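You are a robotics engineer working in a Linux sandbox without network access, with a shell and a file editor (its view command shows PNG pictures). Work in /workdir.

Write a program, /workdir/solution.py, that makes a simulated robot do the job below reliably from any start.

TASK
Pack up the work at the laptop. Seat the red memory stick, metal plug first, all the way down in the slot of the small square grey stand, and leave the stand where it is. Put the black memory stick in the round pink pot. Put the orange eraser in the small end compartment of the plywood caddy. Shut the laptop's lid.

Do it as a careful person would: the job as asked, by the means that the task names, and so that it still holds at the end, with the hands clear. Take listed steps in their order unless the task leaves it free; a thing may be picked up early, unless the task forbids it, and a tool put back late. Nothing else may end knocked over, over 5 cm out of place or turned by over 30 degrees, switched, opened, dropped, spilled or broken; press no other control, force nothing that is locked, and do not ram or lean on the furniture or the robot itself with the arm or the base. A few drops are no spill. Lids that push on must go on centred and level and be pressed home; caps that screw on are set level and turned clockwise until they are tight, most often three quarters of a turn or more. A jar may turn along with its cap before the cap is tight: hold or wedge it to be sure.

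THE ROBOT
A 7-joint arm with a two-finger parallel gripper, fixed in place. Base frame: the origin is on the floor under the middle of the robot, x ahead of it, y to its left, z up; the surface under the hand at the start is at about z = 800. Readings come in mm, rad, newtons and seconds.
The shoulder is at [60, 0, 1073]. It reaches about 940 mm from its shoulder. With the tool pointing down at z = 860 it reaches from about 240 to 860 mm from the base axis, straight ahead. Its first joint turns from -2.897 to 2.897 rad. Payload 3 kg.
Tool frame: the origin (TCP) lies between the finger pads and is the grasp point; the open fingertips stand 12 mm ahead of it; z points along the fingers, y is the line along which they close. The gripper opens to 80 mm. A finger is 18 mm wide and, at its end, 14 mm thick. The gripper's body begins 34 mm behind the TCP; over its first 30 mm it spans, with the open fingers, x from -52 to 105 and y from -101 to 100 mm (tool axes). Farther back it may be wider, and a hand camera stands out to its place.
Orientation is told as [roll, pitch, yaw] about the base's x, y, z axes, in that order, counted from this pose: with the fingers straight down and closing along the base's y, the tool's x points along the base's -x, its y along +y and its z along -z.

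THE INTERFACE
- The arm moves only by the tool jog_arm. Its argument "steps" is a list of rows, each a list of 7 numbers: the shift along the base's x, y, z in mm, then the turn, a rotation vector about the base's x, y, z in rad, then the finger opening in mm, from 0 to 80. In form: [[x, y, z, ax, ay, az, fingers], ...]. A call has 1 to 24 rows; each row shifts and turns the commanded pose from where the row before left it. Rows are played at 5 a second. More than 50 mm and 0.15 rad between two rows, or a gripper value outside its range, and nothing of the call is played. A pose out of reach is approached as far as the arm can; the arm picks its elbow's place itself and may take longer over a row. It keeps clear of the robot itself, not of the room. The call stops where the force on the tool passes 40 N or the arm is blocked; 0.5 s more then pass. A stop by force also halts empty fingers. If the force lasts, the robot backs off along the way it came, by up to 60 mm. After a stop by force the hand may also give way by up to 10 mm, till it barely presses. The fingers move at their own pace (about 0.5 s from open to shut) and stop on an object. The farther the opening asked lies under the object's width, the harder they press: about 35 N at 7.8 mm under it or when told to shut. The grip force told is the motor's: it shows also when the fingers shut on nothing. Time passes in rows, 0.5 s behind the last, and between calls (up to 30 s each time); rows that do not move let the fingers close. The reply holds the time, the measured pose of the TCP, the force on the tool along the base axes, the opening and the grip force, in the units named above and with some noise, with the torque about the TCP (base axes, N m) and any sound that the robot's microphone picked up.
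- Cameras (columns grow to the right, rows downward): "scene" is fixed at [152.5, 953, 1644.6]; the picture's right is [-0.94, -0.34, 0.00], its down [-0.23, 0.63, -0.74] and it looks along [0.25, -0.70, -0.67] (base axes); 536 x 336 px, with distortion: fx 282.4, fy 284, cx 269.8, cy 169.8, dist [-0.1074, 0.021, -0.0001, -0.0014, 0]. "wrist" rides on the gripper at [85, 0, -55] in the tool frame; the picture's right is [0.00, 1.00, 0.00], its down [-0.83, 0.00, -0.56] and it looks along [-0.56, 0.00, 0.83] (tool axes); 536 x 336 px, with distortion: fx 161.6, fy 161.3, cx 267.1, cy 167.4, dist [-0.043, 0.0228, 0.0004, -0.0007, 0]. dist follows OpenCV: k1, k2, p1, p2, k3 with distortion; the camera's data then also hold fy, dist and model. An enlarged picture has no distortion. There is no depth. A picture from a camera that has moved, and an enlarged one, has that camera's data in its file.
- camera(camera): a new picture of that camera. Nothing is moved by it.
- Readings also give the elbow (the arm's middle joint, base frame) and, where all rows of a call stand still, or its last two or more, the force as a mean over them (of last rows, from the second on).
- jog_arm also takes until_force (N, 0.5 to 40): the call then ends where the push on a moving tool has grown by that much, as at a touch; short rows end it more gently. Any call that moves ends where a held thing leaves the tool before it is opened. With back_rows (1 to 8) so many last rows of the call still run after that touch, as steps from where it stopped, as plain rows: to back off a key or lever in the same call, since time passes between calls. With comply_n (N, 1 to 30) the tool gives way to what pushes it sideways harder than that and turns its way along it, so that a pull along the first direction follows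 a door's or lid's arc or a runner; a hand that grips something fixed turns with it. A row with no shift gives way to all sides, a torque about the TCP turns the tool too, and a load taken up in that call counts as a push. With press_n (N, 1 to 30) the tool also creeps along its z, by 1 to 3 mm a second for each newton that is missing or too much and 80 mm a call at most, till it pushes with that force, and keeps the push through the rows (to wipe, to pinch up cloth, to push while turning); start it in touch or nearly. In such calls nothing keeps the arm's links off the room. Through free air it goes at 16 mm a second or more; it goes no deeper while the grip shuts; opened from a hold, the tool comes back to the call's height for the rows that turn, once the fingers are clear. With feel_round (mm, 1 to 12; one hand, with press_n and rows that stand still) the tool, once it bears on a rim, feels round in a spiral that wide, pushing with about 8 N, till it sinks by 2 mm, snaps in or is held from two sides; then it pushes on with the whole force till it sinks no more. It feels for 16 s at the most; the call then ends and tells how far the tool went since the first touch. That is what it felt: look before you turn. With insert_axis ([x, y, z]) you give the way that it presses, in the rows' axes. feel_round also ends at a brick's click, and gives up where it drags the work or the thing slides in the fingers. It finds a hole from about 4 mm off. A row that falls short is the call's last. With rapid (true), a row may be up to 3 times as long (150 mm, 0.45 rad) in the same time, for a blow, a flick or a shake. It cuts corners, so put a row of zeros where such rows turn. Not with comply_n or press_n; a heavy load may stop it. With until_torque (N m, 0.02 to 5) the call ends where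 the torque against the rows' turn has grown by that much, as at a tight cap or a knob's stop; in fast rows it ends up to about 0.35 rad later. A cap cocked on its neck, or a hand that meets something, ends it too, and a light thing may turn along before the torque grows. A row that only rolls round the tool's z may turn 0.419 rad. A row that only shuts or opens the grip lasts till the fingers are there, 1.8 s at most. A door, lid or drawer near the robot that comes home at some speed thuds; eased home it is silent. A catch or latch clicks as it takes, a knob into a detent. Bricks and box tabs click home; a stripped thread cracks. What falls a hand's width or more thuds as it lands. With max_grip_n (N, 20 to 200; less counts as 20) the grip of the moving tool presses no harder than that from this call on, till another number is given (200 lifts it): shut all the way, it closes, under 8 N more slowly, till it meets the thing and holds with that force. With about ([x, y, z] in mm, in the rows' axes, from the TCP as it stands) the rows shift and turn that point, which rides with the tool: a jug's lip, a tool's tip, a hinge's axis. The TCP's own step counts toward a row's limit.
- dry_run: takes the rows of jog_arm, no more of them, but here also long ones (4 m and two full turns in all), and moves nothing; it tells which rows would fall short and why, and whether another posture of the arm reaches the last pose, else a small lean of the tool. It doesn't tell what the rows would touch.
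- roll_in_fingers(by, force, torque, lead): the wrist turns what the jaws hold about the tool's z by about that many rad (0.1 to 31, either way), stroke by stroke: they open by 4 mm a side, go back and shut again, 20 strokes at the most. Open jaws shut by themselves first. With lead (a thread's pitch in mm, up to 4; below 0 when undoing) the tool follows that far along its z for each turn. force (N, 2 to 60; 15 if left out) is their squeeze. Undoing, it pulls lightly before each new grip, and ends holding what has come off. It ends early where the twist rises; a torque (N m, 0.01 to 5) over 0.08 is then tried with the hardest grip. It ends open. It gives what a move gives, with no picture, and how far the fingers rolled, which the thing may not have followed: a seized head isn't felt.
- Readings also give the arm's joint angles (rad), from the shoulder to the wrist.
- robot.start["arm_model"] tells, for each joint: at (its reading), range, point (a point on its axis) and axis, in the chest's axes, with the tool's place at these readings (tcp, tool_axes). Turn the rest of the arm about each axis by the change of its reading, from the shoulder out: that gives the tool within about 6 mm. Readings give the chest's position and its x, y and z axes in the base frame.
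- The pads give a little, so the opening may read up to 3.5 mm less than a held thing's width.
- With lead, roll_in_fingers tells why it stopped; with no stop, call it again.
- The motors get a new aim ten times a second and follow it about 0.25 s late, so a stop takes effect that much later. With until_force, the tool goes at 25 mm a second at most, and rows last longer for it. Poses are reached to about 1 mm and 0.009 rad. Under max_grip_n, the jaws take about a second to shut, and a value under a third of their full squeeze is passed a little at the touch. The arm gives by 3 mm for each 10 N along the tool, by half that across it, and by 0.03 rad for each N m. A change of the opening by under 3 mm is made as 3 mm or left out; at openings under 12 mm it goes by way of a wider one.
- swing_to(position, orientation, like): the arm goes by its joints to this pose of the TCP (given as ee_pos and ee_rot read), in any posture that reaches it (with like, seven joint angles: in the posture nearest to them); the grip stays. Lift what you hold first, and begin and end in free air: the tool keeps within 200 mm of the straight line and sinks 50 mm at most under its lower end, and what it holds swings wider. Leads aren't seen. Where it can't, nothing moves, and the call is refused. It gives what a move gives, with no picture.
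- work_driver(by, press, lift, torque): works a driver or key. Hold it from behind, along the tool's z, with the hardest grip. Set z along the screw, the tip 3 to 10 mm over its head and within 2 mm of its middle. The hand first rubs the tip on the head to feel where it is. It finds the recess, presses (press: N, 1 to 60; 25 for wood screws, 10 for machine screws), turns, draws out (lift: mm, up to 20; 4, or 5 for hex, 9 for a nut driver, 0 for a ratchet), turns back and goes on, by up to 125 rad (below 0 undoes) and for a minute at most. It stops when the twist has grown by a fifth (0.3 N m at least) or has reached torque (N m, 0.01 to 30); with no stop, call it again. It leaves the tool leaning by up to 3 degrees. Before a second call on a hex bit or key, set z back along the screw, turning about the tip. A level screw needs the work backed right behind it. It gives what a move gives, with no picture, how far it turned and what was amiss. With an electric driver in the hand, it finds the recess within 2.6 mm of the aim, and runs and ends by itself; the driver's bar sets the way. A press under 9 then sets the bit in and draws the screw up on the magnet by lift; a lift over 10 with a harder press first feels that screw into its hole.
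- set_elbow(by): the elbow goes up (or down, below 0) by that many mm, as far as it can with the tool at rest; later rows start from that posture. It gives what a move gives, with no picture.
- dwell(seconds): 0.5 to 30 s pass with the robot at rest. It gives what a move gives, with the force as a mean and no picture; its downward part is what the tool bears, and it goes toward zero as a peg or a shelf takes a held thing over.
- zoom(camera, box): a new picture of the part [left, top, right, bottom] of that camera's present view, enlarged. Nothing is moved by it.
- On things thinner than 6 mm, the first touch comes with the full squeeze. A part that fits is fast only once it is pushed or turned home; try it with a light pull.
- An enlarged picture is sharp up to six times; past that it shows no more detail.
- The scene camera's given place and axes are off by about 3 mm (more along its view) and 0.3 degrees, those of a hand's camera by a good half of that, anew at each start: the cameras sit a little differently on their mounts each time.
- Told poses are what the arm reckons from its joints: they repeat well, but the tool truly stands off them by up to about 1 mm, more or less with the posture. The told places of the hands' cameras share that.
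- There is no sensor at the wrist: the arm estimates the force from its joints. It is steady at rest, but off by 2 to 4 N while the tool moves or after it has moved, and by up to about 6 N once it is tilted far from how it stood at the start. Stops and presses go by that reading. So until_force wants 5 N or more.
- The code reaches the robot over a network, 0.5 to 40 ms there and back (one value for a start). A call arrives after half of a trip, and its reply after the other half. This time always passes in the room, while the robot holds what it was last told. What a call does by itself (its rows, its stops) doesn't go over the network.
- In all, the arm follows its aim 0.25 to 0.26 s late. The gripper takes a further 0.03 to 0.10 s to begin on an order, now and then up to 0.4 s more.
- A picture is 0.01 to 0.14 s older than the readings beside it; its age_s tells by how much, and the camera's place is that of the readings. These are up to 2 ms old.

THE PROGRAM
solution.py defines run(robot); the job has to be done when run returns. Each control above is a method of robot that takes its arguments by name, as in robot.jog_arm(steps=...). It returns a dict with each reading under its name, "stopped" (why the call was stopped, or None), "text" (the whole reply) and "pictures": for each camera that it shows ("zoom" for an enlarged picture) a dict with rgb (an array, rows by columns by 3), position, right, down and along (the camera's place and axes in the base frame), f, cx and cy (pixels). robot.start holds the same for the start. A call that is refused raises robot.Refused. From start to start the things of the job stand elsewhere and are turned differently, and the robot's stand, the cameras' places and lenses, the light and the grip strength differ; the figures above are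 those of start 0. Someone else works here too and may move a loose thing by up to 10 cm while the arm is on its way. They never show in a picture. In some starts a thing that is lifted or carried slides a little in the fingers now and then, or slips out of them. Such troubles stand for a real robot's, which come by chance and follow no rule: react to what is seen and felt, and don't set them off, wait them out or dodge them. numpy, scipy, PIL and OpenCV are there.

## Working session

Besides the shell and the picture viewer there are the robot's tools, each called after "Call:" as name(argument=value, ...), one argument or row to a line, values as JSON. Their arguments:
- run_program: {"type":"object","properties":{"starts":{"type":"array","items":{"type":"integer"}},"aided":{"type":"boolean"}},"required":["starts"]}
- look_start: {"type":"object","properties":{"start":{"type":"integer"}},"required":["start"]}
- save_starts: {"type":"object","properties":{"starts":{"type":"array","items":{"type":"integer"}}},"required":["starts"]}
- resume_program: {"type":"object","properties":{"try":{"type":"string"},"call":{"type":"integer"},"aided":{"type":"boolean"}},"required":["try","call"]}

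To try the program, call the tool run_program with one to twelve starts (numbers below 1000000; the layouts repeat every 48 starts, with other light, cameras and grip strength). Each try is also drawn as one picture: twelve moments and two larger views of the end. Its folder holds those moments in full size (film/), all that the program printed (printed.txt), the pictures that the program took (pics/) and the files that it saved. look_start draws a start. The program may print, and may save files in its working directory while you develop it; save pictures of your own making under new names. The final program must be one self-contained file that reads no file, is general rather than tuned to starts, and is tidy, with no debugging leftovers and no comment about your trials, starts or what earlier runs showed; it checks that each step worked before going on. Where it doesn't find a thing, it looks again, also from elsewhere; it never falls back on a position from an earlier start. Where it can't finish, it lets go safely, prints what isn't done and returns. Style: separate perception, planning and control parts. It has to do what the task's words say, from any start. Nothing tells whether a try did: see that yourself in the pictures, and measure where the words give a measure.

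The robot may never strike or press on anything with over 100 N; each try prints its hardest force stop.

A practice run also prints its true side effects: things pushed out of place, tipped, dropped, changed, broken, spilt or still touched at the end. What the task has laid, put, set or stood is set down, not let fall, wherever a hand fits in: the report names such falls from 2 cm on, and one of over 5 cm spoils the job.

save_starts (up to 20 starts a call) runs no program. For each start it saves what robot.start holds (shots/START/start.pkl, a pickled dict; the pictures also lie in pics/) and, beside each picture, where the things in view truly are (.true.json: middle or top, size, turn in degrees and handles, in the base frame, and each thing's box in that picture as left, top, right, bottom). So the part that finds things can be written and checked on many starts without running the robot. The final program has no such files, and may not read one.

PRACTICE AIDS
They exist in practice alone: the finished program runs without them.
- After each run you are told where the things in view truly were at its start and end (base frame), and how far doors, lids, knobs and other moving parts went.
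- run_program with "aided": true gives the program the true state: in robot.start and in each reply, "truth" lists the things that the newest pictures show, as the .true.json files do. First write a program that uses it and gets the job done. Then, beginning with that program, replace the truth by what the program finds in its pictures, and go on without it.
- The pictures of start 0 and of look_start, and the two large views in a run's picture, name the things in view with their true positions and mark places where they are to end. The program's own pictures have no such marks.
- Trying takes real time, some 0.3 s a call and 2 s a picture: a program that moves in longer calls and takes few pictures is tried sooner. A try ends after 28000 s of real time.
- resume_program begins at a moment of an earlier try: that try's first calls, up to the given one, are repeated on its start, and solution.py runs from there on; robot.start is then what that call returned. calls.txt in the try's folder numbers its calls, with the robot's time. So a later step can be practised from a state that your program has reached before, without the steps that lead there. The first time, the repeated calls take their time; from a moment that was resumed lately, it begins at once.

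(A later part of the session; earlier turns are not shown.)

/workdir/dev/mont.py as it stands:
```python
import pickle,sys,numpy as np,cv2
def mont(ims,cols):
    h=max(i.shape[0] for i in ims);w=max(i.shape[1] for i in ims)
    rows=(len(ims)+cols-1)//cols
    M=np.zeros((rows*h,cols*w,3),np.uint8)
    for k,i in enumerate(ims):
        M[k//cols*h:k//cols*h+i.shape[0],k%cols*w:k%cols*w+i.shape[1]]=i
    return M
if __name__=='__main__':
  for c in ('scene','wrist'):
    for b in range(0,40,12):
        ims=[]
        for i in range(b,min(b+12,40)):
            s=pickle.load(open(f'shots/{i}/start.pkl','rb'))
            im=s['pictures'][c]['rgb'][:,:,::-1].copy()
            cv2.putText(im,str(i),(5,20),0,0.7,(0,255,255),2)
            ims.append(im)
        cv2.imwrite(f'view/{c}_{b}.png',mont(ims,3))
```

View /workdir/view/scene_0.png

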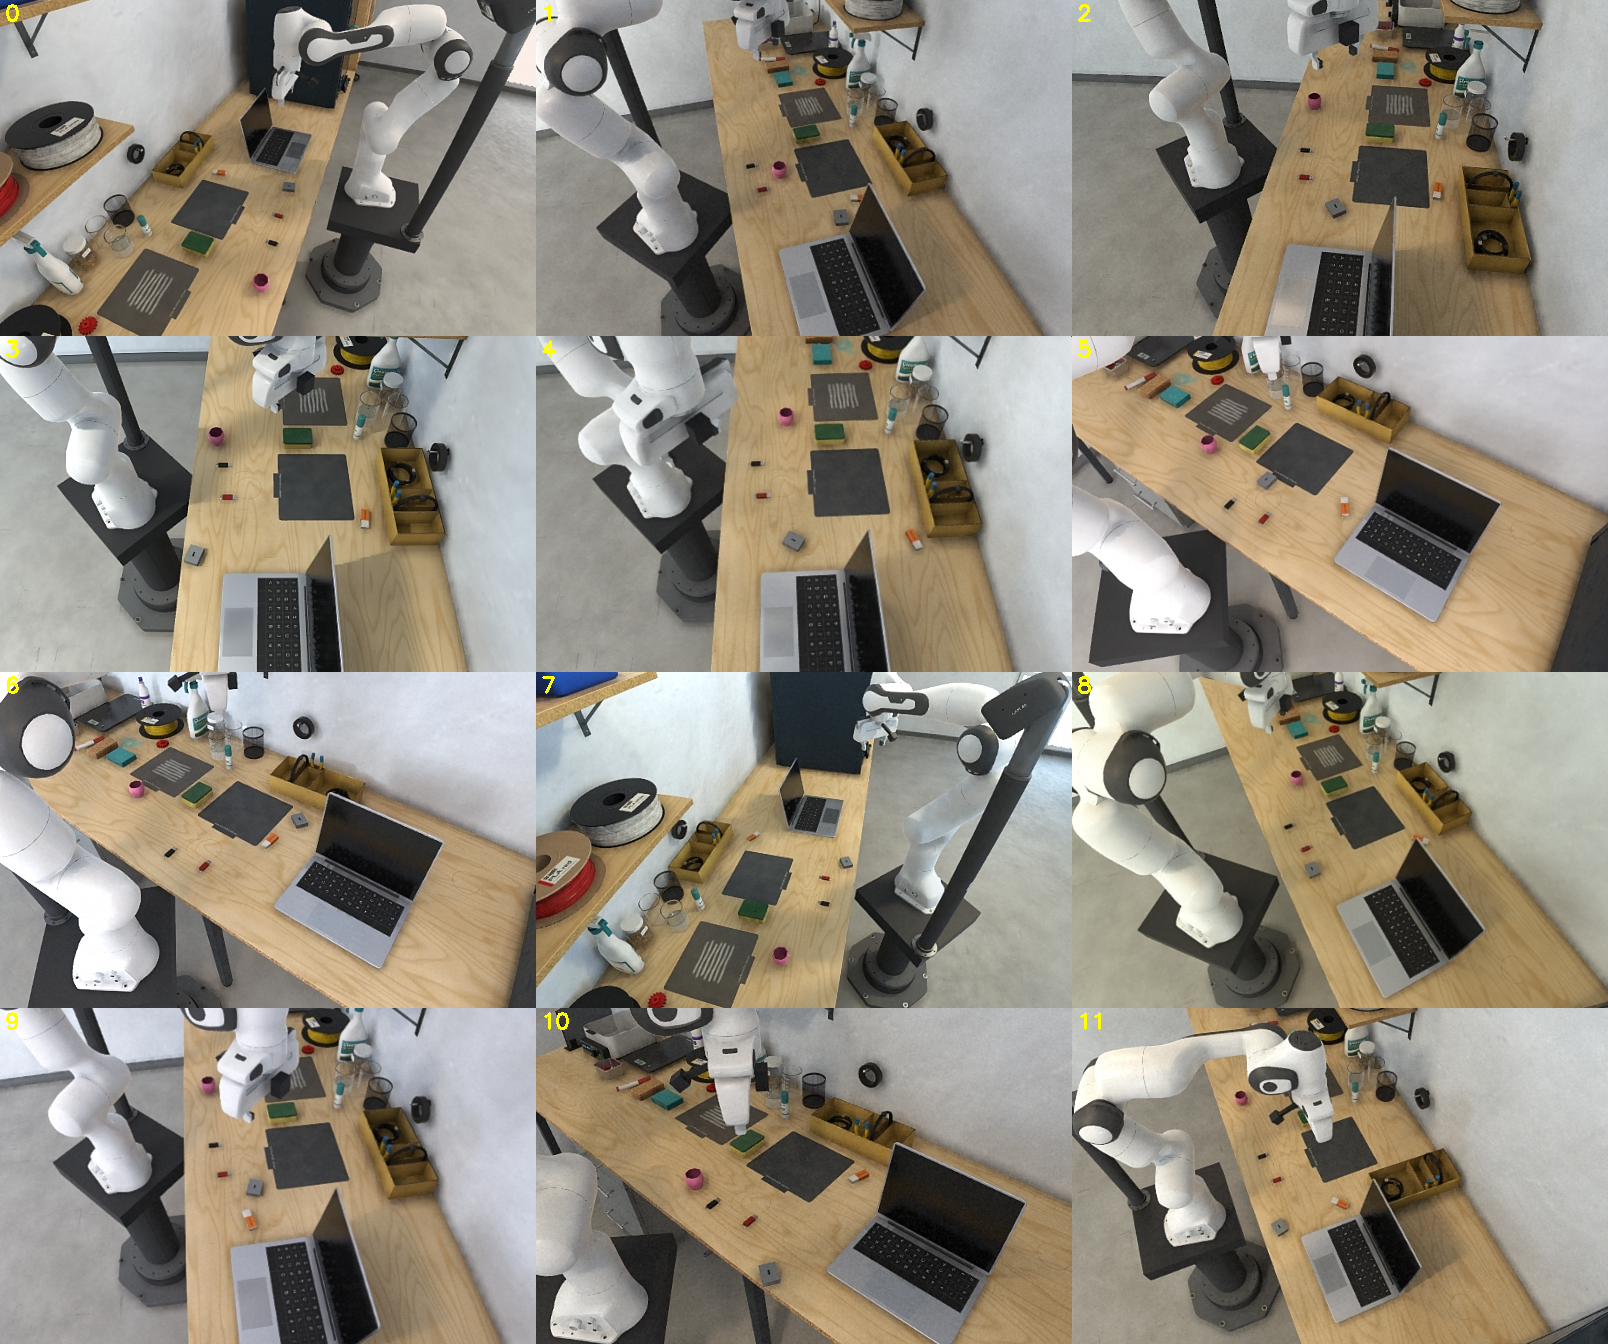

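View /workdir/view/wrist_0.png

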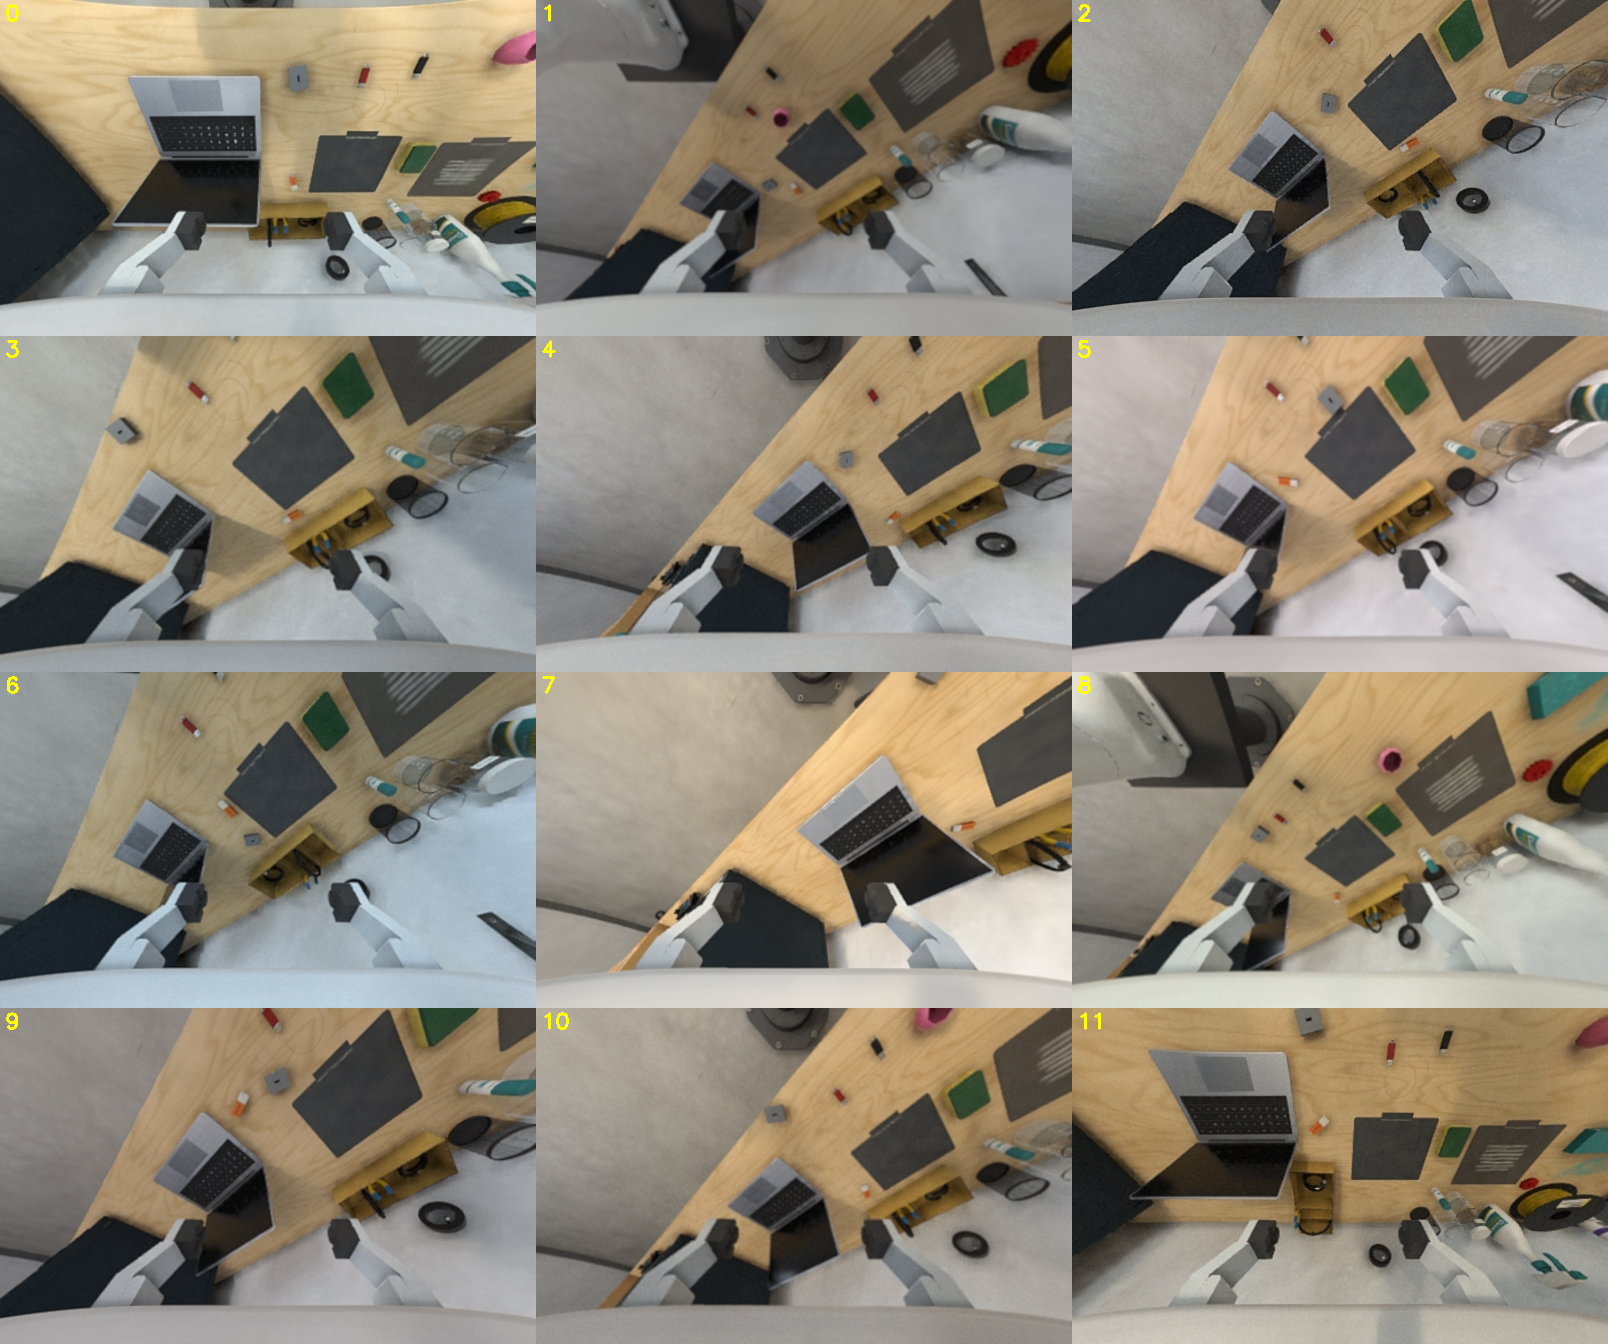

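```bash
cd /workdir && cat > dev/tab2.py <<'E'
import pickle,json,glob,numpy as np,sys
for i in range(int(sys.argv[1]),int(sys.argv[2])):
    th={}
    for c in ('scene','wrist'):
        for t in json.load(open(f'shots/{i}/pics/000_{c}.true.json'))['things']:
            th[t['name']]=t
    L=th['laptop lid'];a=np.array(L['axis'][:2]);a/=np.linalg.norm(a);u=np.array([a[1],-a[0]]);p=np.array(L['pivot'][:2])
    ang=np.degrees(np.arctan2(u[1],u[0]))
    out=f"{i:2d} ang{ang:4.0f} piv{p.astype(int)} rob({-p@u:.0f},{-p@a:.0f}) {L['now']:.0f}|"
    for n,s in(('red memory stick','R'),('memory stick','B'),('memory stick stand','S'),('printed pot','P'),('eraser','E'),('plywood caddy','C')):
        if n in th:
            t=th[n];c=np.array(t['centre'][:2])
            out+=f" {s}({(c-p)@u:.0f},{(c-p)@a:.0f},{(t['yaw']-ang+180)%360-180:.0f};r{np.linalg.norm(c):.0f})"
        else: out+=f' {s}?'
    print(out)
E
python3 dev/tab2.py 0 40
```

```text
 0 ang  -0 piv[562 -87] rob(-562,87) 100| R(-216,397,-90;r465) B(-236,517,-90;r540) S(-211,243,12;r384) P(-255,676,-47;r664) E(102,261,13;r686) C(276,250,-88;r854)
 1 ang  45 piv[671 125] rob(-563,386) 100| R(-216,396,-90;r347) B(-237,517,-90;r351) S(-3,214,81;r586) P(-145,452,173;r423) E(84,271,163;r657) C(310,387,-90;r873)
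 2 ang  45 piv[742  54] rob(-563,486) 100| R(-217,397,-90;r357) B(-237,517,-90;r327) S(-110,286,125;r495) P(-249,765,23;r420) E(176,383,-100;r746) C(306,282,89;r893)
 3 ang  45 piv[706  89] rob(-562,436) 100| R(-216,396,-90;r348) B(-236,516,-90;r336) S(-298,205,72;r351) P(-263,617,4;r349) E(181,321,-97;r752) C(312,387,-90;r875)
 4 ang  45 piv[742  54] rob(-563,486) 100| R(-217,397,-90;r357) B(-237,517,-90;r327) S(-129,242,148;r498) P(-140,693,-83;r471) E(202,232,-72;r806) C(310,387,-90;r879)
 5 ang  45 piv[742  54] rob(-563,486) 100| R(-217,397,-90;r357) B(-237,517,-90;r327) S(-108,477,177;r455) P(-108,728,-166;r515) E(-52,223,37;r574) C(310,387,-90;r879)
 6 ang  45 piv[706  89] rob(-562,436) 100| R(-216,396,-90;r348) B(-236,516,-90;r336) S(99,264,-126;r683) P(-105,810,-130;r591) E(-27,294,174;r554) C(256,293,93;r831)
 7 ang  45 piv[671 195] rob(-612,337) 100| R(-216,396,-90;r400) B(-236,516,-90;r417) S(-286,296,118;r328) P(-143,757,116;r630) E(148,230,-120;r768) C(311,386,-90;r925)
 8 ang  45 piv[671 195] rob(-612,337) 100| R(-216,397,-90;r401) B(-237,517,-90;r417) S(-231,306,90;r382) P(-122,721,-30;r623) E(170,250,-50;r787) C(311,387,-90;r925)
 9 ang  45 piv[777  18] rob(-562,537) 100| R(-216,397,-90;r374) B(-236,516,-90;r327) S(-129,331,-111;r480) P(-239,791,50;r411) E(-156,230,103;r509) C(312,387,-90;r887)
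10 ang  45 piv[812  54] rob(-612,536) 100| R(-216,396,-90;r420) B(-236,516,-90;r377) S(-304,246,-125;r423) P(-215,611,177;r404) E(98,272,162;r758) C(253,369,-88;r881)
11 ang  -0 piv[ 562 -386] rob(-562,386) 100| R(-216,396,-90;r346) B(-236,516,-90;r351) S(-269,213,-77;r340) P(-233,810,-108;r537) E(-44,219,131;r544) C(227,187,-2;r814)
12 ang  45 piv[671 266] rob(-663,286) 100| R(-216,396,-90;r459) B(-236,516,-90;r484) S(-308,195,14;r366) P(-123,465,-1;r568) E(62,270,43;r725) C(250,349,101;r915)
13 ang  -0 piv[ 562 -187] rob(-562,187) 100| R(-216,397,-90;r405) B(-236,517,-90;r464) S(-165,304,-149;r414) P(-273,579,-177;r487) E(215,181,-73;r777) C(312,387,-90;r897)
14 ang  -0 piv[ 562 -187] rob(-562,187) 100| R(-216,397,-90;r405) B(-236,517,-90;r464) S(-171,502,94;r502) P(-264,809,-62;r690) E(179,223,178;r742) C(312,387,-90;r897)
15 ang  90 piv[536 612] rob(-612,536) 100| R(-216,396,-90;r420) B(-236,516,-90;r377) S(-298,376,-46;r352) P(-127,414,158;r500) E(-117,202,-65;r597) C(272,387,95;r896)
16 ang  -0 piv[ 612 -136] rob(-612,136) 100| R(-216,396,-90;r474) B(-236,516,-90;r535) S(-188,228,32;r434) P(-212,671,135;r668) E(105,205,159;r720) C(278,319,-87;r909)
17 ang  -0 piv[ 562 -187] rob(-562,187) 100| R(-216,397,-90;r405) B(-236,517,-90;r464) S(26,275,90;r595) P(-116,709,78;r687) E(204,383,109;r791) C(312,387,-90;r897)
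18 ang  -0 piv[ 562 -186] rob(-562,186) 100| R(-216,396,-90;r405) B(-236,516,-90;r464) S(-253,341,133;r346) P(-307,628,-102;r510) E(-164,191,-176;r398) C(311,386,-90;r896)
19 ang  45 piv[671 195] rob(-612,337) 100| R(-216,396,-90;r400) B(-236,516,-90;r417) S(-81,200,159;r548) P(-147,626,-157;r548) E(-124,311,25;r489) C(303,387,-96;r916)
20 ang  -0 piv[ 612 -236] rob(-612,236) 100| R(-216,396,-90;r427) B(-236,516,-90;r469) S(-201,311,-158;r418) P(-191,761,-37;r673) E(-47,267,-44;r566) C(246,401,94;r874)
21 ang  45 piv[742  54] rob(-563,486) 100| R(-217,397,-90;r357) B(-237,517,-90;r327) S(-240,228,-97;r414) P(-111,490,175;r452) E(-128,221,-67;r509) C(288,248,-90;r883)
22 ang  -0 piv[ 562 -187] rob(-562,187) 100| R(-216,397,-90;r405) B(-236,517,-90;r464) S(-130,225,67;r434) P(-133,661,61;r639) E(261,202,-11;r823) C(312,387,-90;r897)
23 ang  45 piv[706  89] rob(-562,436) 100| R(-216,396,-90;r348) B(-236,516,-90;r336) S(-275,206,-55;r368) P(-243,455,-23;r319) E(45,208,25;r649) C(267,385,89;r830)
24 ang  45 piv[671 195] rob(-612,337) 100| R(-216,397,-90;r401) B(-237,517,-90;r417) S(-159,214,25;r469) P(-172,732,128;r592) E(-38,233,78;r583) C(281,247,80;r898)
25 ang  45 piv[671 195] rob(-612,337) 100| R(-216,397,-90;r401) B(-237,517,-90;r417) S(-92,214,-20;r535) P(-291,593,179;r411) E(-120,349,86;r492) C(272,312,82;r885)
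26 ang  -0 piv[ 612 -136] rob(-612,136) 100| R(-216,396,-90;r474) B(-236,516,-90;r535) S(-122,217,-172;r497) P(-286,785,11;r726) E(104,232,18;r722) C(279,385,-99;r925)
27 ang  -0 piv[562  14] rob(-562,-14) 100| R(-216,396,-90;r536) B(-236,516,-90;r622) S(-283,211,-122;r358) P(-294,646,93;r712) E(111,273,-178;r732) C(249,243,-83;r851)
28 ang  45 piv[742  54] rob(-563,486) 100| R(-217,397,-90;r357) B(-237,517,-90;r327) S(-192,231,6;r451) P(-147,747,12;r490) E(15,243,-8;r627) C(310,387,-90;r879)
29 ang  45 piv[671 195] rob(-612,337) 100| R(-216,397,-90;r401) B(-237,517,-90;r417) S(-125,349,9;r487) P(-284,619,126;r433) E(95,256,-1;r712) C(266,345,-75;r878)
30 ang  -0 piv[ 612 -437] rob(-612,437) 100| R(-216,397,-90;r398) B(-236,517,-90;r384) S(-294,420,157;r318) P(-124,478,-34;r490) E(200,219,-104;r841) C(311,387,-90;r924)
31 ang  -0 piv[ 612 -487] rob(-612,487) 100| R(-216,397,-90;r406) B(-236,517,-90;r377) S(-289,251,106;r400) P(-211,458,5;r402) E(-134,224,159;r546) C(235,278,-93;r872)
32 ang  45 piv[742 124] rob(-612,437) 100| R(-216,397,-90;r398) B(-237,517,-90;r384) S(-208,307,16;r425) P(-103,667,-42;r559) E(-35,239,-157;r610) C(311,387,-90;r925)
33 ang  45 piv[671 195] rob(-612,337) 100| R(-216,396,-90;r400) B(-236,516,-90;r417) S(-293,299,141;r321) P(-138,428,-18;r483) E(59,264,-82;r675) C(276,352,106;r888)
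34 ang  45 piv[812  54] rob(-612,536) 100| R(-216,396,-90;r420) B(-236,516,-90;r377) S(49,218,-50;r733) P(-158,668,-97;r473) E(-130,221,-8;r576) C(267,378,104;r893)
35 ang  45 piv[777  89] rob(-612,486) 100| R(-216,397,-90;r407) B(-236,516,-90;r377) S(-81,279,-71;r570) P(-124,503,35;r489) E(11,223,-173;r676) C(269,399,-109;r885)
36 ang  45 piv[742 124] rob(-612,437) 100| R(-216,397,-90;r398) B(-237,517,-90;r384) S(-276,246,-69;r387) P(-154,788,-149;r577) E(-134,389,59;r480) C(250,290,95;r875)
37 ang  45 piv[671 195] rob(-612,337) 100| R(-216,397,-90;r401) B(-237,517,-90;r417) S(-231,197,103;r406) P(-256,631,64;r462) E(-166,337,-38;r446) C(259,334,-100;r871)
38 ang  45 piv[529 337] rob(-612,136) 100| R(-216,396,-90;r474) B(-236,516,-90;r535) S(-295,206,7;r325) P(-305,433,138;r427) E(130,239,-6;r750) C(291,409,-89;r944)
39 ang  45 piv[812  54] rob(-612,536) 100| R(-216,396,-90;r420) B(-236,516,-90;r377) S(-276,298,-90;r412) P(-256,591,135;r361) E(-52,270,-26;r620) C(281,334,90;r916)
```

Call:
look_start(
  start=11,
)

```text
clock: 0.0
ee_pos: [461.6, -110.5, 1213.3]
ee_rot: [0.0, 0.0, 0.0]
ft_force: [0.0, 0.0, 0.0]
wrist_torque: [0.0, 0.0, 0.0]
width: 79.9
grip_force: 0.0
joint angles: [-0.199, -0.452, -0.056, 2.164, -0.024, 1.428, -0.246]
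elbow: [-4.1, 8.2, 1393.1]
chest position: [0.0, 0.0, 1073.1]
chest axes: [[1.0, 0.0, 0.0], [0.0, 1.0, 0.0], [0.0, 0.0, 1.0]]
pictures: runs/003_start11/pics/000_scene.png, runs/003_start11/pics/000_wrist.png
```

```bash
cd /workdir && python3 -c "
import cv2
a=cv2.imread('runs/003_start11/pics/000_scene.png');b=cv2.imread('runs/003_start11/pics/000_wrist.png')
import numpy as np
cv2.imwrite('view/a.png',cv2.resize(np.vstack([a,b]),None,fx=2,fy=2,interpolation=cv2.INTER_CUBIC))"; ls runs
```

```text
003_start11
```

View /workdir/view/a.png

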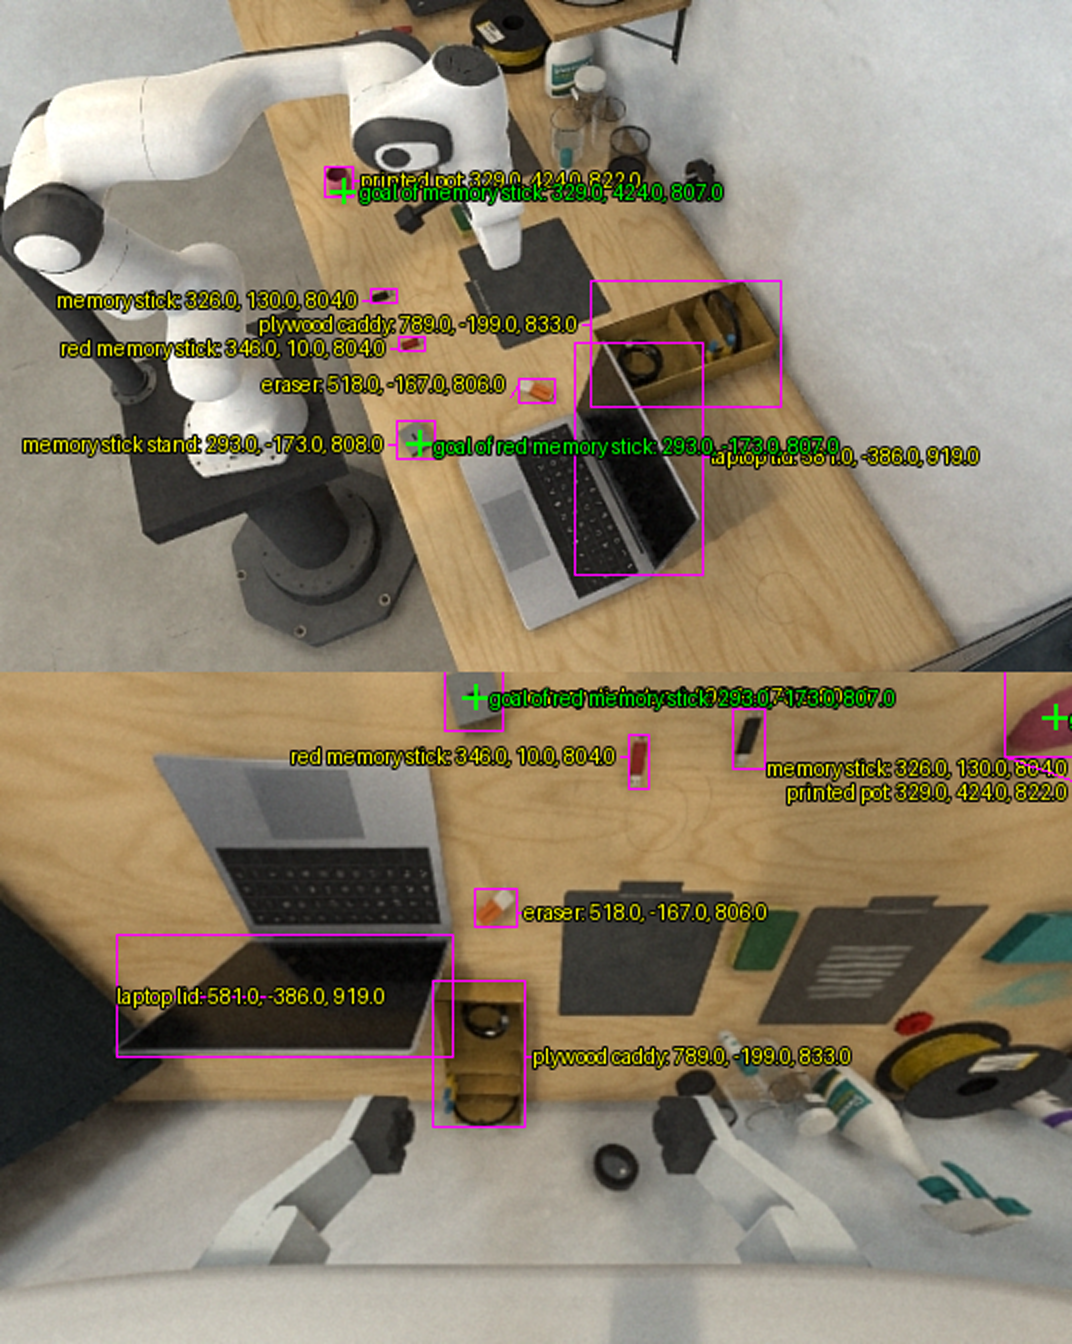

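```bash
cd /workdir && cat > dev/base.py <<'E'
import numpy as np, cv2, pickle, time
from scipy.spatial.transform import Rotation as Rot
R0=np.diag([-1.,1,-1])
def rot_of(rpy): return Rot.from_euler('xyz',rpy).as_matrix()@R0
def rpy_of(R): return Rot.from_matrix(R@R0).as_euler('xyz')
def Rz(a): return Rot.from_rotvec([0,0,a]).as_matrix()
def Ry(a): return Rot.from_rotvec([0,a,0]).as_matrix()
def Rx(a): return Rot.from_rotvec([a,0,0]).as_matrix()
class A:
    def __init__(s,robot):
        s.r=robot; s.last=robot.start; s.w=80; s.log=[]
    @property
    def p(s): return np.array(s.last['ee_pos'])
    @property
    def R(s): return rot_of(s.last['ee_rot'])
    def go(s,p,R=None,w=None,step=45,**kw):
        if w is not None: s.w=w
        R=s.R if R is None else R
        d=np.array(p)-s.p; rv=Rot.from_matrix(R@s.R.T).as_rotvec()
        n=int(max(1,np.ceil(np.linalg.norm(d)/step),np.ceil(np.linalg.norm(rv)/0.14)))
        rows=[[*(d/n),*(rv/n),s.w]]*n
        rows=[[float(x) for x in r] for r in rows]
        for k in range(0,n,24):
            s.last=s.r.jog_arm(steps=rows[k:k+24],**kw)
            if s.last['stopped']: print('STOP',s.last['stopped']); break
        return s.last
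    def shot(s,name,cam='wrist',box=None):
        r=s.r.camera(camera=cam) if box is None else s.r.zoom(camera=cam,box=[float(b) for b in box])
        pic=list(r['pictures'].values())[0]
        cv2.imwrite(name+'.png',pic['rgb'][:,:,::-1])
        pickle.dump((pic,{k:v for k,v in s.last.items() if k!='pictures'}),open(name+'.pkl','wb'))
        s.lr=r
        return pic
def proj(pic,P):
    d=np.array(P,float)-pic['position']
    x=d@pic['right']/(d@pic['along']);y=d@pic['down']/(d@pic['along'])
    if 'dist' in pic:
        k=pic['dist'];r2=x*x+y*y;f=1+k[0]*r2+k[1]*r2*r2;x,y=x*f,y*f
    return np.stack([pic['cx']+pic['f']*x,pic['cy']+pic.get('fy',pic['f'])*y],-1)
def box_at(pic,P,z):
    u,v=proj(pic,P); w=536/z;h=336/z
    l=min(max(u-w/2,0),536-w);t=min(max(v-h/2,0),336-h)
    return [l,t,l+w,t+h]
def truth(r):
    t=r['truth']
    return {x['name']:x for x in (t['things'] if isinstance(t,dict) else t)}
E
cat > dev/ex1.py <<'E'
def run(robot):
    a=A(robot)
    print(robot.start['truth'])
    T=truth(robot.start)
    sc=robot.start['pictures']['scene']
    a.shot('hand0','scene',box_at(sc,a.p+[0,0,60],3.5))
    print(a.lr['text'], a.lr.keys(), {k:(v if k!='rgb' else v.shape) for k,v in a.lr['pictures']['zoom'].items()})
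    for n,s in (('memory stick stand','S'),('red memory stick','R'),('memory stick','B'),('printed pot','P'),('eraser','E')):
        c=np.array(T[n]['centre'])
        t=time.time()
        a.go([c[0],c[1],1100],R0)
        r=a.go([c[0]+(30 if s!='E' else 0),c[1],(880 if s!='P' else 900) if s!='E' else 900],R0)
        print(time.time()-t,r['text'],r.keys(),list(r['pictures']))
        pic=a.shot(s+'_full')
        a.shot(s+'_zoom','wrist',box_at(pic,c,4))
        a.go([c[0],c[1],1100],R0)
    c=np.array(T['plywood caddy']['centre'])
    a.go([c[0]-60,c[1]-30,1080],Ry(0.0)@R0)
    pic=a.shot('C_full')
    a.shot('C_zoom','wrist',box_at(pic,c,1.8))
    a.shot('C_scene','scene',box_at(sc,c,4))
E
cat dev/base.py dev/ex1.py > solution.py
```

```text
(no output)
```

Call:
run_program(
  starts=[4],
  aided=true,
)

```text
start 4: the program ran to its end; ended at 27 s after 30 calls; force stops 0; side effects: none; picture: runs/004_start4/film.png
truly, at the start (base frame, mm): red memory stick middle [308.0, 181.0, 804.0], turned -45.0 degrees; memory stick stand middle [480.0, 134.0, 808.0], turned -167.0 degrees; memory stick middle [209.0, 252.0, 804.0], turned -45.0 degrees; printed pot middle [153.0, 445.0, 822.0], turned -38.0 degrees; eraser middle [721.0, 361.0, 806.0], turned -27.0 degrees; plywood caddy middle [688.0, 547.0, 833.0], turned -45.0 degrees; laptop lid middle [755.0, 67.0, 919.0], turned to 100.0 degrees (shut 0.0, open 125.0)
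truly, at the end (base frame, mm): red memory stick middle [308.0, 181.0, 804.0], turned -45.0 degrees; memory stick stand middle [480.0, 134.0, 808.0], turned -167.0 degrees; memory stick middle [209.0, 252.0, 804.0], turned -45.0 degrees; printed pot middle [153.0, 445.0, 822.0], turned -38.0 degrees; eraser middle [721.0, 361.0, 806.0], turned -27.0 degrees; plywood caddy middle [688.0, 547.0, 833.0], turned -45.0 degrees; laptop lid middle [755.0, 67.0, 919.0], turned to 100.0 degrees (shut 0.0, open 125.0); roll of black tape middle [703.0, 611.0, 961.0], turned -45.0 degrees; pliers handle middle [661.0, 494.0, 876.0], turned to 0.0 degrees (shut 0.0, open 28.0); small pliers middle [677.0, 478.0, 860.0], turned -45.0 degrees; coiled usb lead middle [737.0, 498.0, 866.0], turned 46.0 degrees; short coiled lead middle [633.0, 608.0, 826.0], turned 25.0 degrees; short coiled lead middle [626.0, 609.0, 811.0], turned -45.0 degrees; pen pot middle [537.0, 721.0, 849.0], turned -45.0 degrees; glue stick middle [431.0, 644.0, 848.0], turned -45.0 degrees; clean print sheet middle [455.0, 391.0, 801.0], turned -45.0 degrees
truly, parts that move: laptop lid turns from 0 (shut) to 125 (open) degrees: 100 at the start, 100 to 100 on the way, 100 at the end; pliers handle turns from 0 (shut) to 28 (open) degrees: 0 at the start, 0 to 0 on the way, 0 at the end
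, 0.45, 2.93, 0.258, 0.459, 0.4]
elbow: [45.1, 34.1, 1398.1]
joints allow a turn about the tool's z of: [2.094, -4.363]
chest position: [0.3, 0.1, 1073.2]
chest axes: [[1.0, 0.0, -0.0002], [0.0, 1.0, -0.0001], [0.0002, 0.0001, 1.0]] dict_keys(['stopped', 'text', 'clock', 'ee_pos', 'ee_rot', 'ft_force', 'wrist_torque', 'width', 'grip_force', 'joint angles', 'elbow', "joints allow a turn about the tool's z of", 'chest position', 'chest axes', 'truth', 'pictures']) []
1.780433177947998 clock: 12.0
ee_pos: [239.2, 252.4, 880.4]
ee_rot: [0.003, 0.005, 0.0]
ft_force: [-0.6, 1.7, -0.2]
wrist_torque: [-0.23, -0.3, -0.08]
width: 80.0
grip_force: 0.1
joint angles: [0.335, -0.387, 0.782, 2.979, 0.585, 0.517, 0.555]
elbow: [-21.0, 32.9, 1388.1]
joints allow a turn about the tool's z of: [1.745, -5.236]
chest position: [0.0, 0.0, 1073.2]
chest axes: [[1.0, 0.0, 0.0001], [0.0, 1.0, 0.0], [-0.0001, 0.0, 1.0]] dict_keys(['stopped', 'text', 'clock', 'ee_pos', 'ee_rot', 'ft_force', 'wrist_torque', 'width', 'grip_force', 'joint angles', 'elbow', "joints allow a turn about the tool's z of", 'chest position', 'chest axes', 'truth', 'pictures']) []
1.9105572700500488 clock: 17.0
ee_pos: [184.0, 445.2, 899.8]
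ee_rot: [0.003, 0.002, -0.002]
ft_force: [-0.9, 0.2, 0.8]
wrist_torque: [-0.03, -0.2, -0.02]
width: 80.0
grip_force: 0.0
joint angles: [-0.524, -0.175, 1.854, 2.519, 0.305, 0.593, 1.08]
elbow: [33.0, 107.1, 1380.1]
joints allow a turn about the tool's z of: [1.222, -4.887]
chest position: [0.2, 0.0, 1073.2]
chest axes: [[1.0, -0.0001, 0.0], [0.0001, 1.0, 0.0], [0.0, 0.0, 1.0]] dict_keys(['stopped', 'text', 'clock', 'ee_pos', 'ee_rot', 'ft_force', 'wrist_torque', 'width', 'grip_force', 'joint angles', 'elbow', "joints allow a turn about the tool's z of", 'chest position', 'chest axes', 'truth', 'pictures']) []
2.788653612136841 clock: 23.6
ee_pos: [720.9, 362.0, 900.1]
ee_rot: [-0.002, -0.002, 0.0]
ft_force: [-1.1, 0.5, 0.5]
wrist_torque: [-0.07, -0.24, -0.08]
width: 80.0
grip_force: 0.1
joint angles: [0.134, 0.927, 0.562, 1.223, -0.494, 1.124, 0.724]
elbow: [345.8, 83.1, 1207.2]
joints allow a turn about the tool's z of: [1.571, -4.538]
chest position: [0.0, 0.0, 1073.2]
chest axes: [[1.0, 0.0, 0.0001], [0.0, 1.0, 0.0], [-0.0001, 0.0, 1.0]] dict_keys(['stopped', 'text', 'clock', 'ee_pos', 'ee_rot', 'ft_force', 'wrist_torque', 'width', 'grip_force', 'joint angles', 'elbow', "joints allow a turn about the tool's z of", 'chest position', 'chest axes', 'truth', 'pictures']) []
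```

```bash
cd /workdir && ls runs/004_start4 runs/004_start4/* | head -70; head -c 3500 runs/004_start4/printed.txt | tail -c 1800; cat > dev/m.py <<'E'
import sys,cv2
from mont import mont
cols=int(sys.argv[1]); sc=float(sys.argv[2])
ims=[cv2.imread(f) for f in sys.argv[3:]]
ims=[cv2.resize(i,None,fx=sc,fy=sc,interpolation=cv2.INTER_CUBIC if sc>1 else cv2.INTER_AREA) if sc!=1 else i for i in ims]
cv2.imwrite('/workdir/view/a.png',mont(ims,cols)); print([i.shape for i in ims])
E
```

```text
runs/004_start4/B_full.pkl
runs/004_start4/B_full.png
runs/004_start4/B_zoom.pkl
runs/004_start4/B_zoom.png
runs/004_start4/C_full.pkl
runs/004_start4/C_full.png
runs/004_start4/C_scene.pkl
runs/004_start4/C_scene.png
runs/004_start4/C_zoom.pkl
runs/004_start4/C_zoom.png
runs/004_start4/E_full.pkl
runs/004_start4/E_full.png
runs/004_start4/E_zoom.pkl
runs/004_start4/E_zoom.png
runs/004_start4/P_full.pkl
runs/004_start4/P_full.png
runs/004_start4/P_zoom.pkl
runs/004_start4/P_zoom.png
runs/004_start4/R_full.pkl
runs/004_start4/R_full.png
runs/004_start4/R_zoom.pkl
runs/004_start4/R_zoom.png
runs/004_start4/S_full.pkl
runs/004_start4/S_full.png
runs/004_start4/S_zoom.pkl
runs/004_start4/S_zoom.png
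runs/004_start4/calls.txt
runs/004_start4/film.png
runs/004_start4/hand0.pkl
runs/004_start4/hand0.png
runs/004_start4/printed.txt
runs/004_start4/solution.py

runs/004_start4:
B_full.pkl
B_full.png
B_zoom.pkl
B_zoom.png
C_full.pkl
C_full.png
C_scene.pkl
C_scene.png
C_zoom.pkl
C_zoom.png
E_full.pkl
E_full.png
E_zoom.pkl
E_zoom.png
P_full.pkl
P_full.png
P_zoom.pkl
P_zoom.png
R_full.pkl
R_full.png
R_zoom.pkl
R_zoom.png
S_full.pkl
S_full.png
S_zoom.pkl
S_zoom.png
calls.txt
film
film.png
hand0.pkl
hand0.png
pics
printed.txt
solution.py

runs/004_start4/film:
9, 0.323]
elbow: [174.1, 26.0, 1378.1]
joints allow a turn about the tool's z of: [1.745, -4.014]
chest position: [0.0, 0.0, 1073.2]
chest axes: [[1.0, 0.0, 0.0], [0.0, 1.0, 0.0], [0.0, 0.0, 1.0]] dict_keys(['stopped', 'text', 'clock', 'ee_pos', 'ee_rot', 'ft_force', 'wrist_torque', 'width', 'grip_force', 'joint angles', 'elbow', "joints allow a turn about the tool's z of", 'chest position', 'chest axes', 'truth', 'pictures']) []
1.7488799095153809 clock: 7.8
ee_pos: [338.1, 181.4, 880.2]
ee_rot: [0.0, 0.004, 0.0]
ft_force: [-1.0, 0.4, 0.5]
wrist_torque: [-0.21, -0.14, -0.01]
width: 80.0
grip_force: 0.0
joint angles: [0.195, -0.257, 0.45, 2.93, 0.258, 0.459, 0.4]
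elbow: [45.1, 34.1, 1398.1]
joints allow a turn about the tool's z of: [2.094, -4.363]
chest position: [0.3, 0.1, 1073.2]
chest axes: [[1.0, 0.0, -0.0002], [0.0, 1.0, -0.0001], [0.0002, 0.0001, 1.0]] dict_keys(['stopped', 'text', 'clock', 'ee_pos', 'ee_rot', 'ft_force', 'wrist_torque', 'width', 'grip_force', 'joint angles', 'elbow', "joints allow a turn about the tool's z of", 'chest position', 'chest axes', 'truth', 'pictures']) []
1.780433177947998 clock: 12.0
ee_pos: [239.2, 252.4, 880.4]
ee_rot: [0.003, 0.005, 0.0]
ft_force: [-0.6, 1.7, -0.2]
wrist_torque: [-0.23, -0.3, -0.08]
width: 80.0
grip_force: 0.1
joint angles: [0.335, -0.387, 0.782, 2.979, 0.585, 0.517, 0.555]
elbow: [-21.0, 32.9, 1388.1]
joints allow a turn about the tool's z of: [1.745, -5.236]
chest position: [0.0, 0.0, 1073.2]
chest axes: [[1.0, 0.0, 0.0001], [0.0, 1.0, 0.0], [-0.0001, 0.0, 1.0]] dict_keys(['stopped', 'text', 'clock', 'ee_pos', 'ee_rot', 'ft_force', 'wrist_torque', 'width', 'grip_force', 'joint angles', 'elbow', "joints allow a turn about the tool's z of", 'chest position', 'chest axes', 'truth', 'pictures']) []
1.91055727005004
```

```bash
cd /workdir/runs/004_start4 && python3 ../../dev/m.py 2 1 S_zoom.png R_zoom.png B_zoom.png P_zoom.png E_zoom.png C_zoom.png; grep -m3 -A14 "^clock" printed.txt | head -30; python3 -c "
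import pickle
p,r=pickle.load(open('S_zoom.pkl','rb'));print({k:v for k,v in p.items() if k!='rgb'})"; cat calls.txt | head -12
```

```text
[(332, 536, 3), (332, 536, 3), (332, 536, 3), (332, 536, 3), (332, 536, 3), (332, 536, 3)]
{'position': array([423.5, 134.5, 935.7]), 'right': array([-6.0e-04,  1.0e+00, -1.2e-03]), 'down': array([0.8273, 0.0011, 0.5617]), 'along': array([ 5.617e-01, -6.000e-04, -8.273e-01]), 'f': 628.5, 'cx': 269.3, 'cy': 281.9, 'age_s': 0.021}
1 0.0 s zoom
2 1.8 s jog_arm
3 3.3 s jog_arm
4 3.3 s camera
5 3.3 s zoom
6 4.8 s jog_arm
7 6.3 s jog_arm
8 7.8 s jog_arm
9 7.8 s camera
10 7.8 s zoom
11 9.3 s jog_arm
12 10.4 s jog_arm
```

View /workdir/view/a.png

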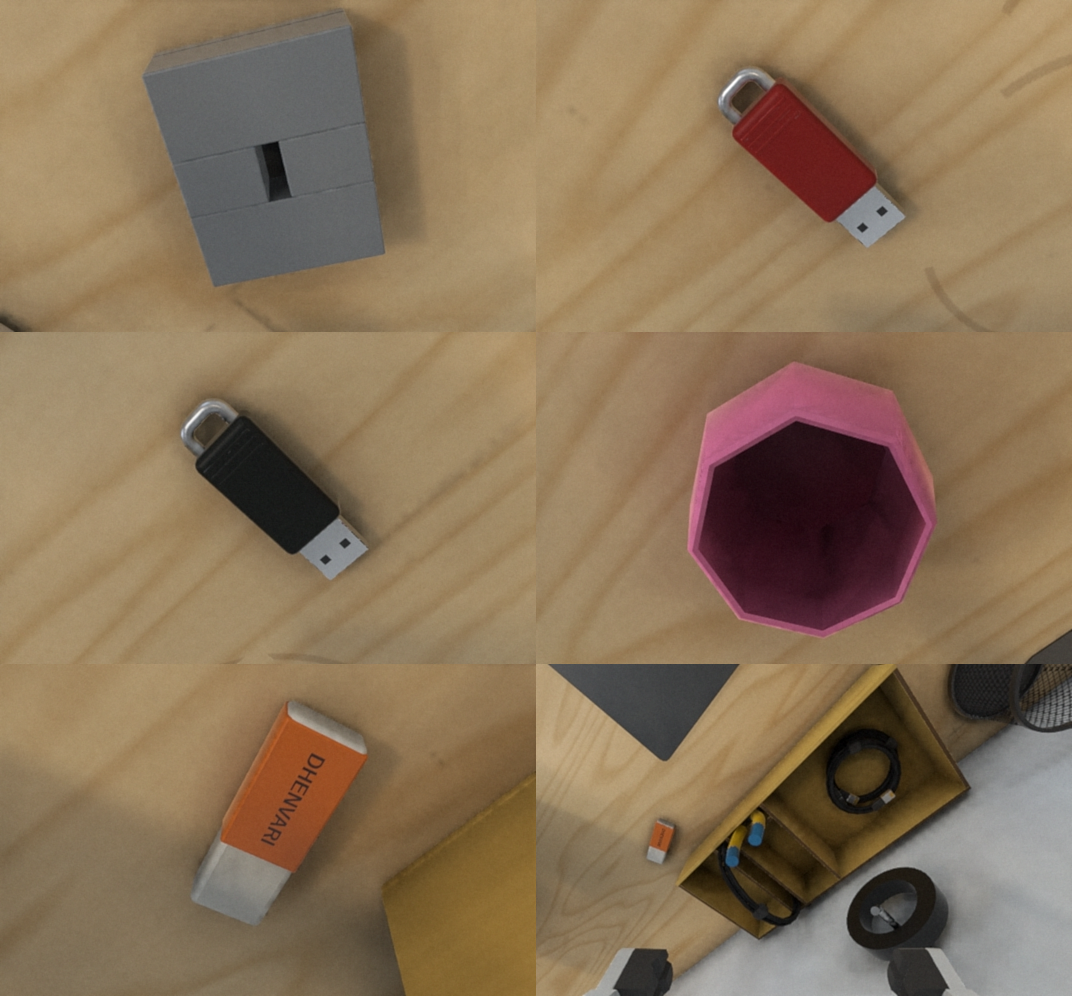

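```bash
cd /workdir/runs/004_start4 && python3 ../../dev/m.py 2 1.4 hand0.png C_scene.png S_full.png C_full.png; grep -B1 -A14 "clock: 0.0" printed.txt | cut -c1-600 | tail -16
```

```text
[(465, 750, 3), (465, 750, 3), (470, 750, 3), (470, 750, 3)]
```

View /workdir/view/a.png

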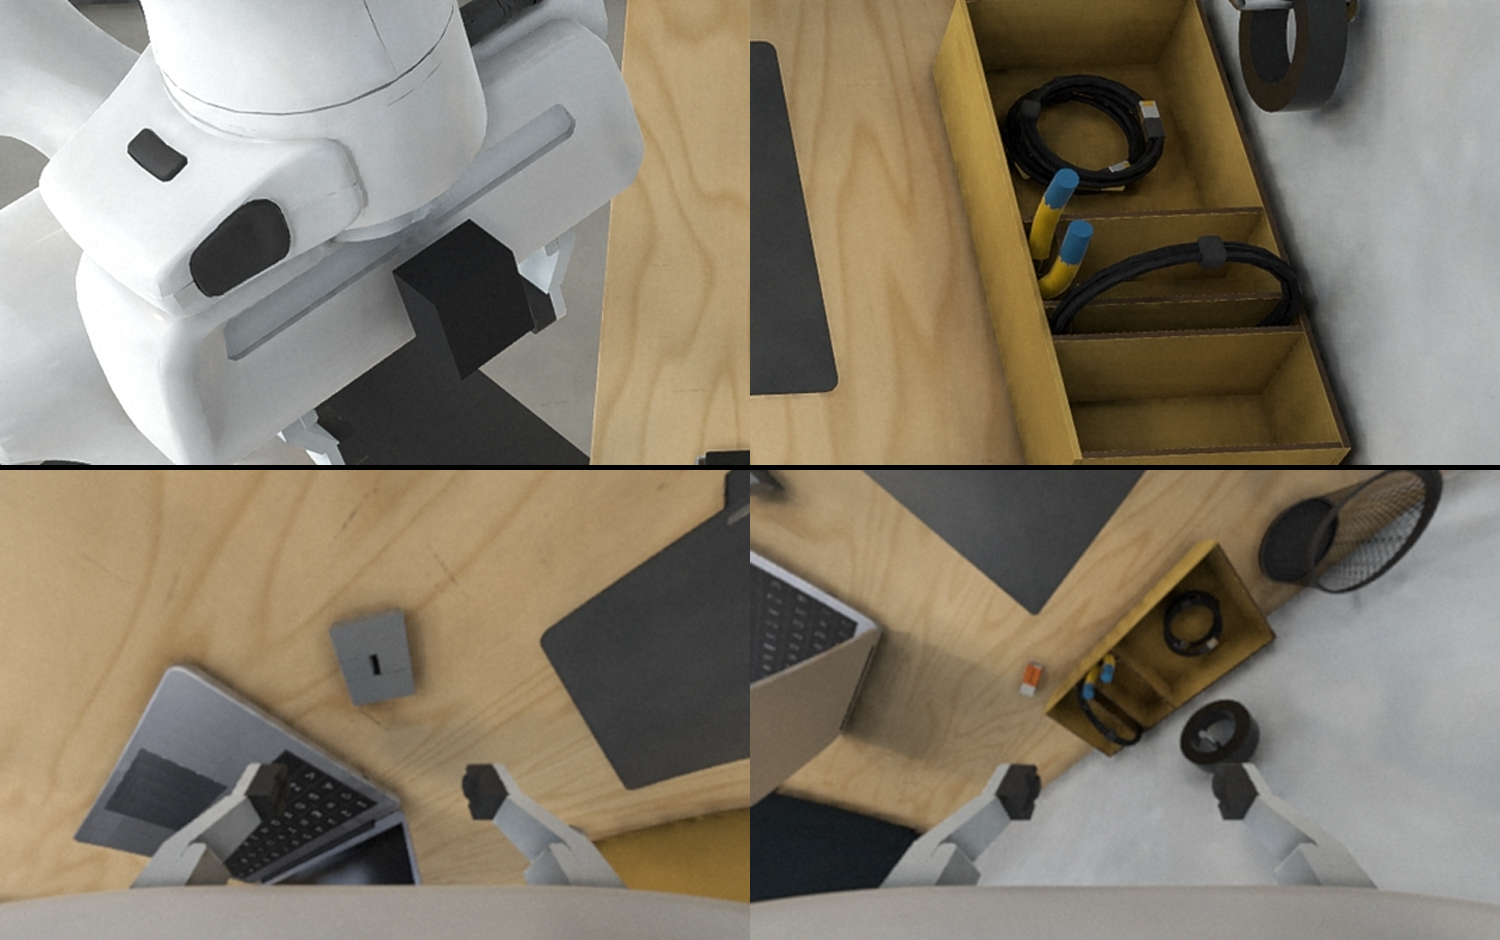

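```bash
cd /workdir && cat > dev/ex2.py <<'E'
def run(robot):
    a=A(robot)
    sc=robot.start['pictures']['scene']
    P=np.array([430,260,1050.])
    ray=P+[0,0,60]-sc['position'];ray/=np.linalg.norm(ray)
    z=np.array([0,0,-1.]);z-=ray*(z@ray);z/=np.linalg.norm(z)
    for name,R in (('y',np.c_[np.cross(ray,z),ray,z]),('ym',np.c_[-np.cross(ray,z),-ray,z]),('x',np.c_[ray,np.cross(z,ray),z]),('xm',np.c_[-ray,-np.cross(z,ray),z])):
        try:
            a.last=robot.swing_to(position=P.tolist(),orientation=rpy_of(R).tolist())
        except robot.Refused as e:
            print(name,e);continue
        print(name,a.last['text'])
        if name=='x': a.go(a.p,None,16)
        a.shot('hand_'+name,'scene',box_at(sc,a.p-60*a.R[:,2],3))
    r=robot.dry_run(steps=[[600,300,-200,0,0,0,80]])
    print(r)
    r=robot.dry_run(steps=[[10,30,-20,0,0,0,80]])
    print(r)
E
cat dev/base.py dev/ex2.py > solution.py
```

```text
(no output)
```

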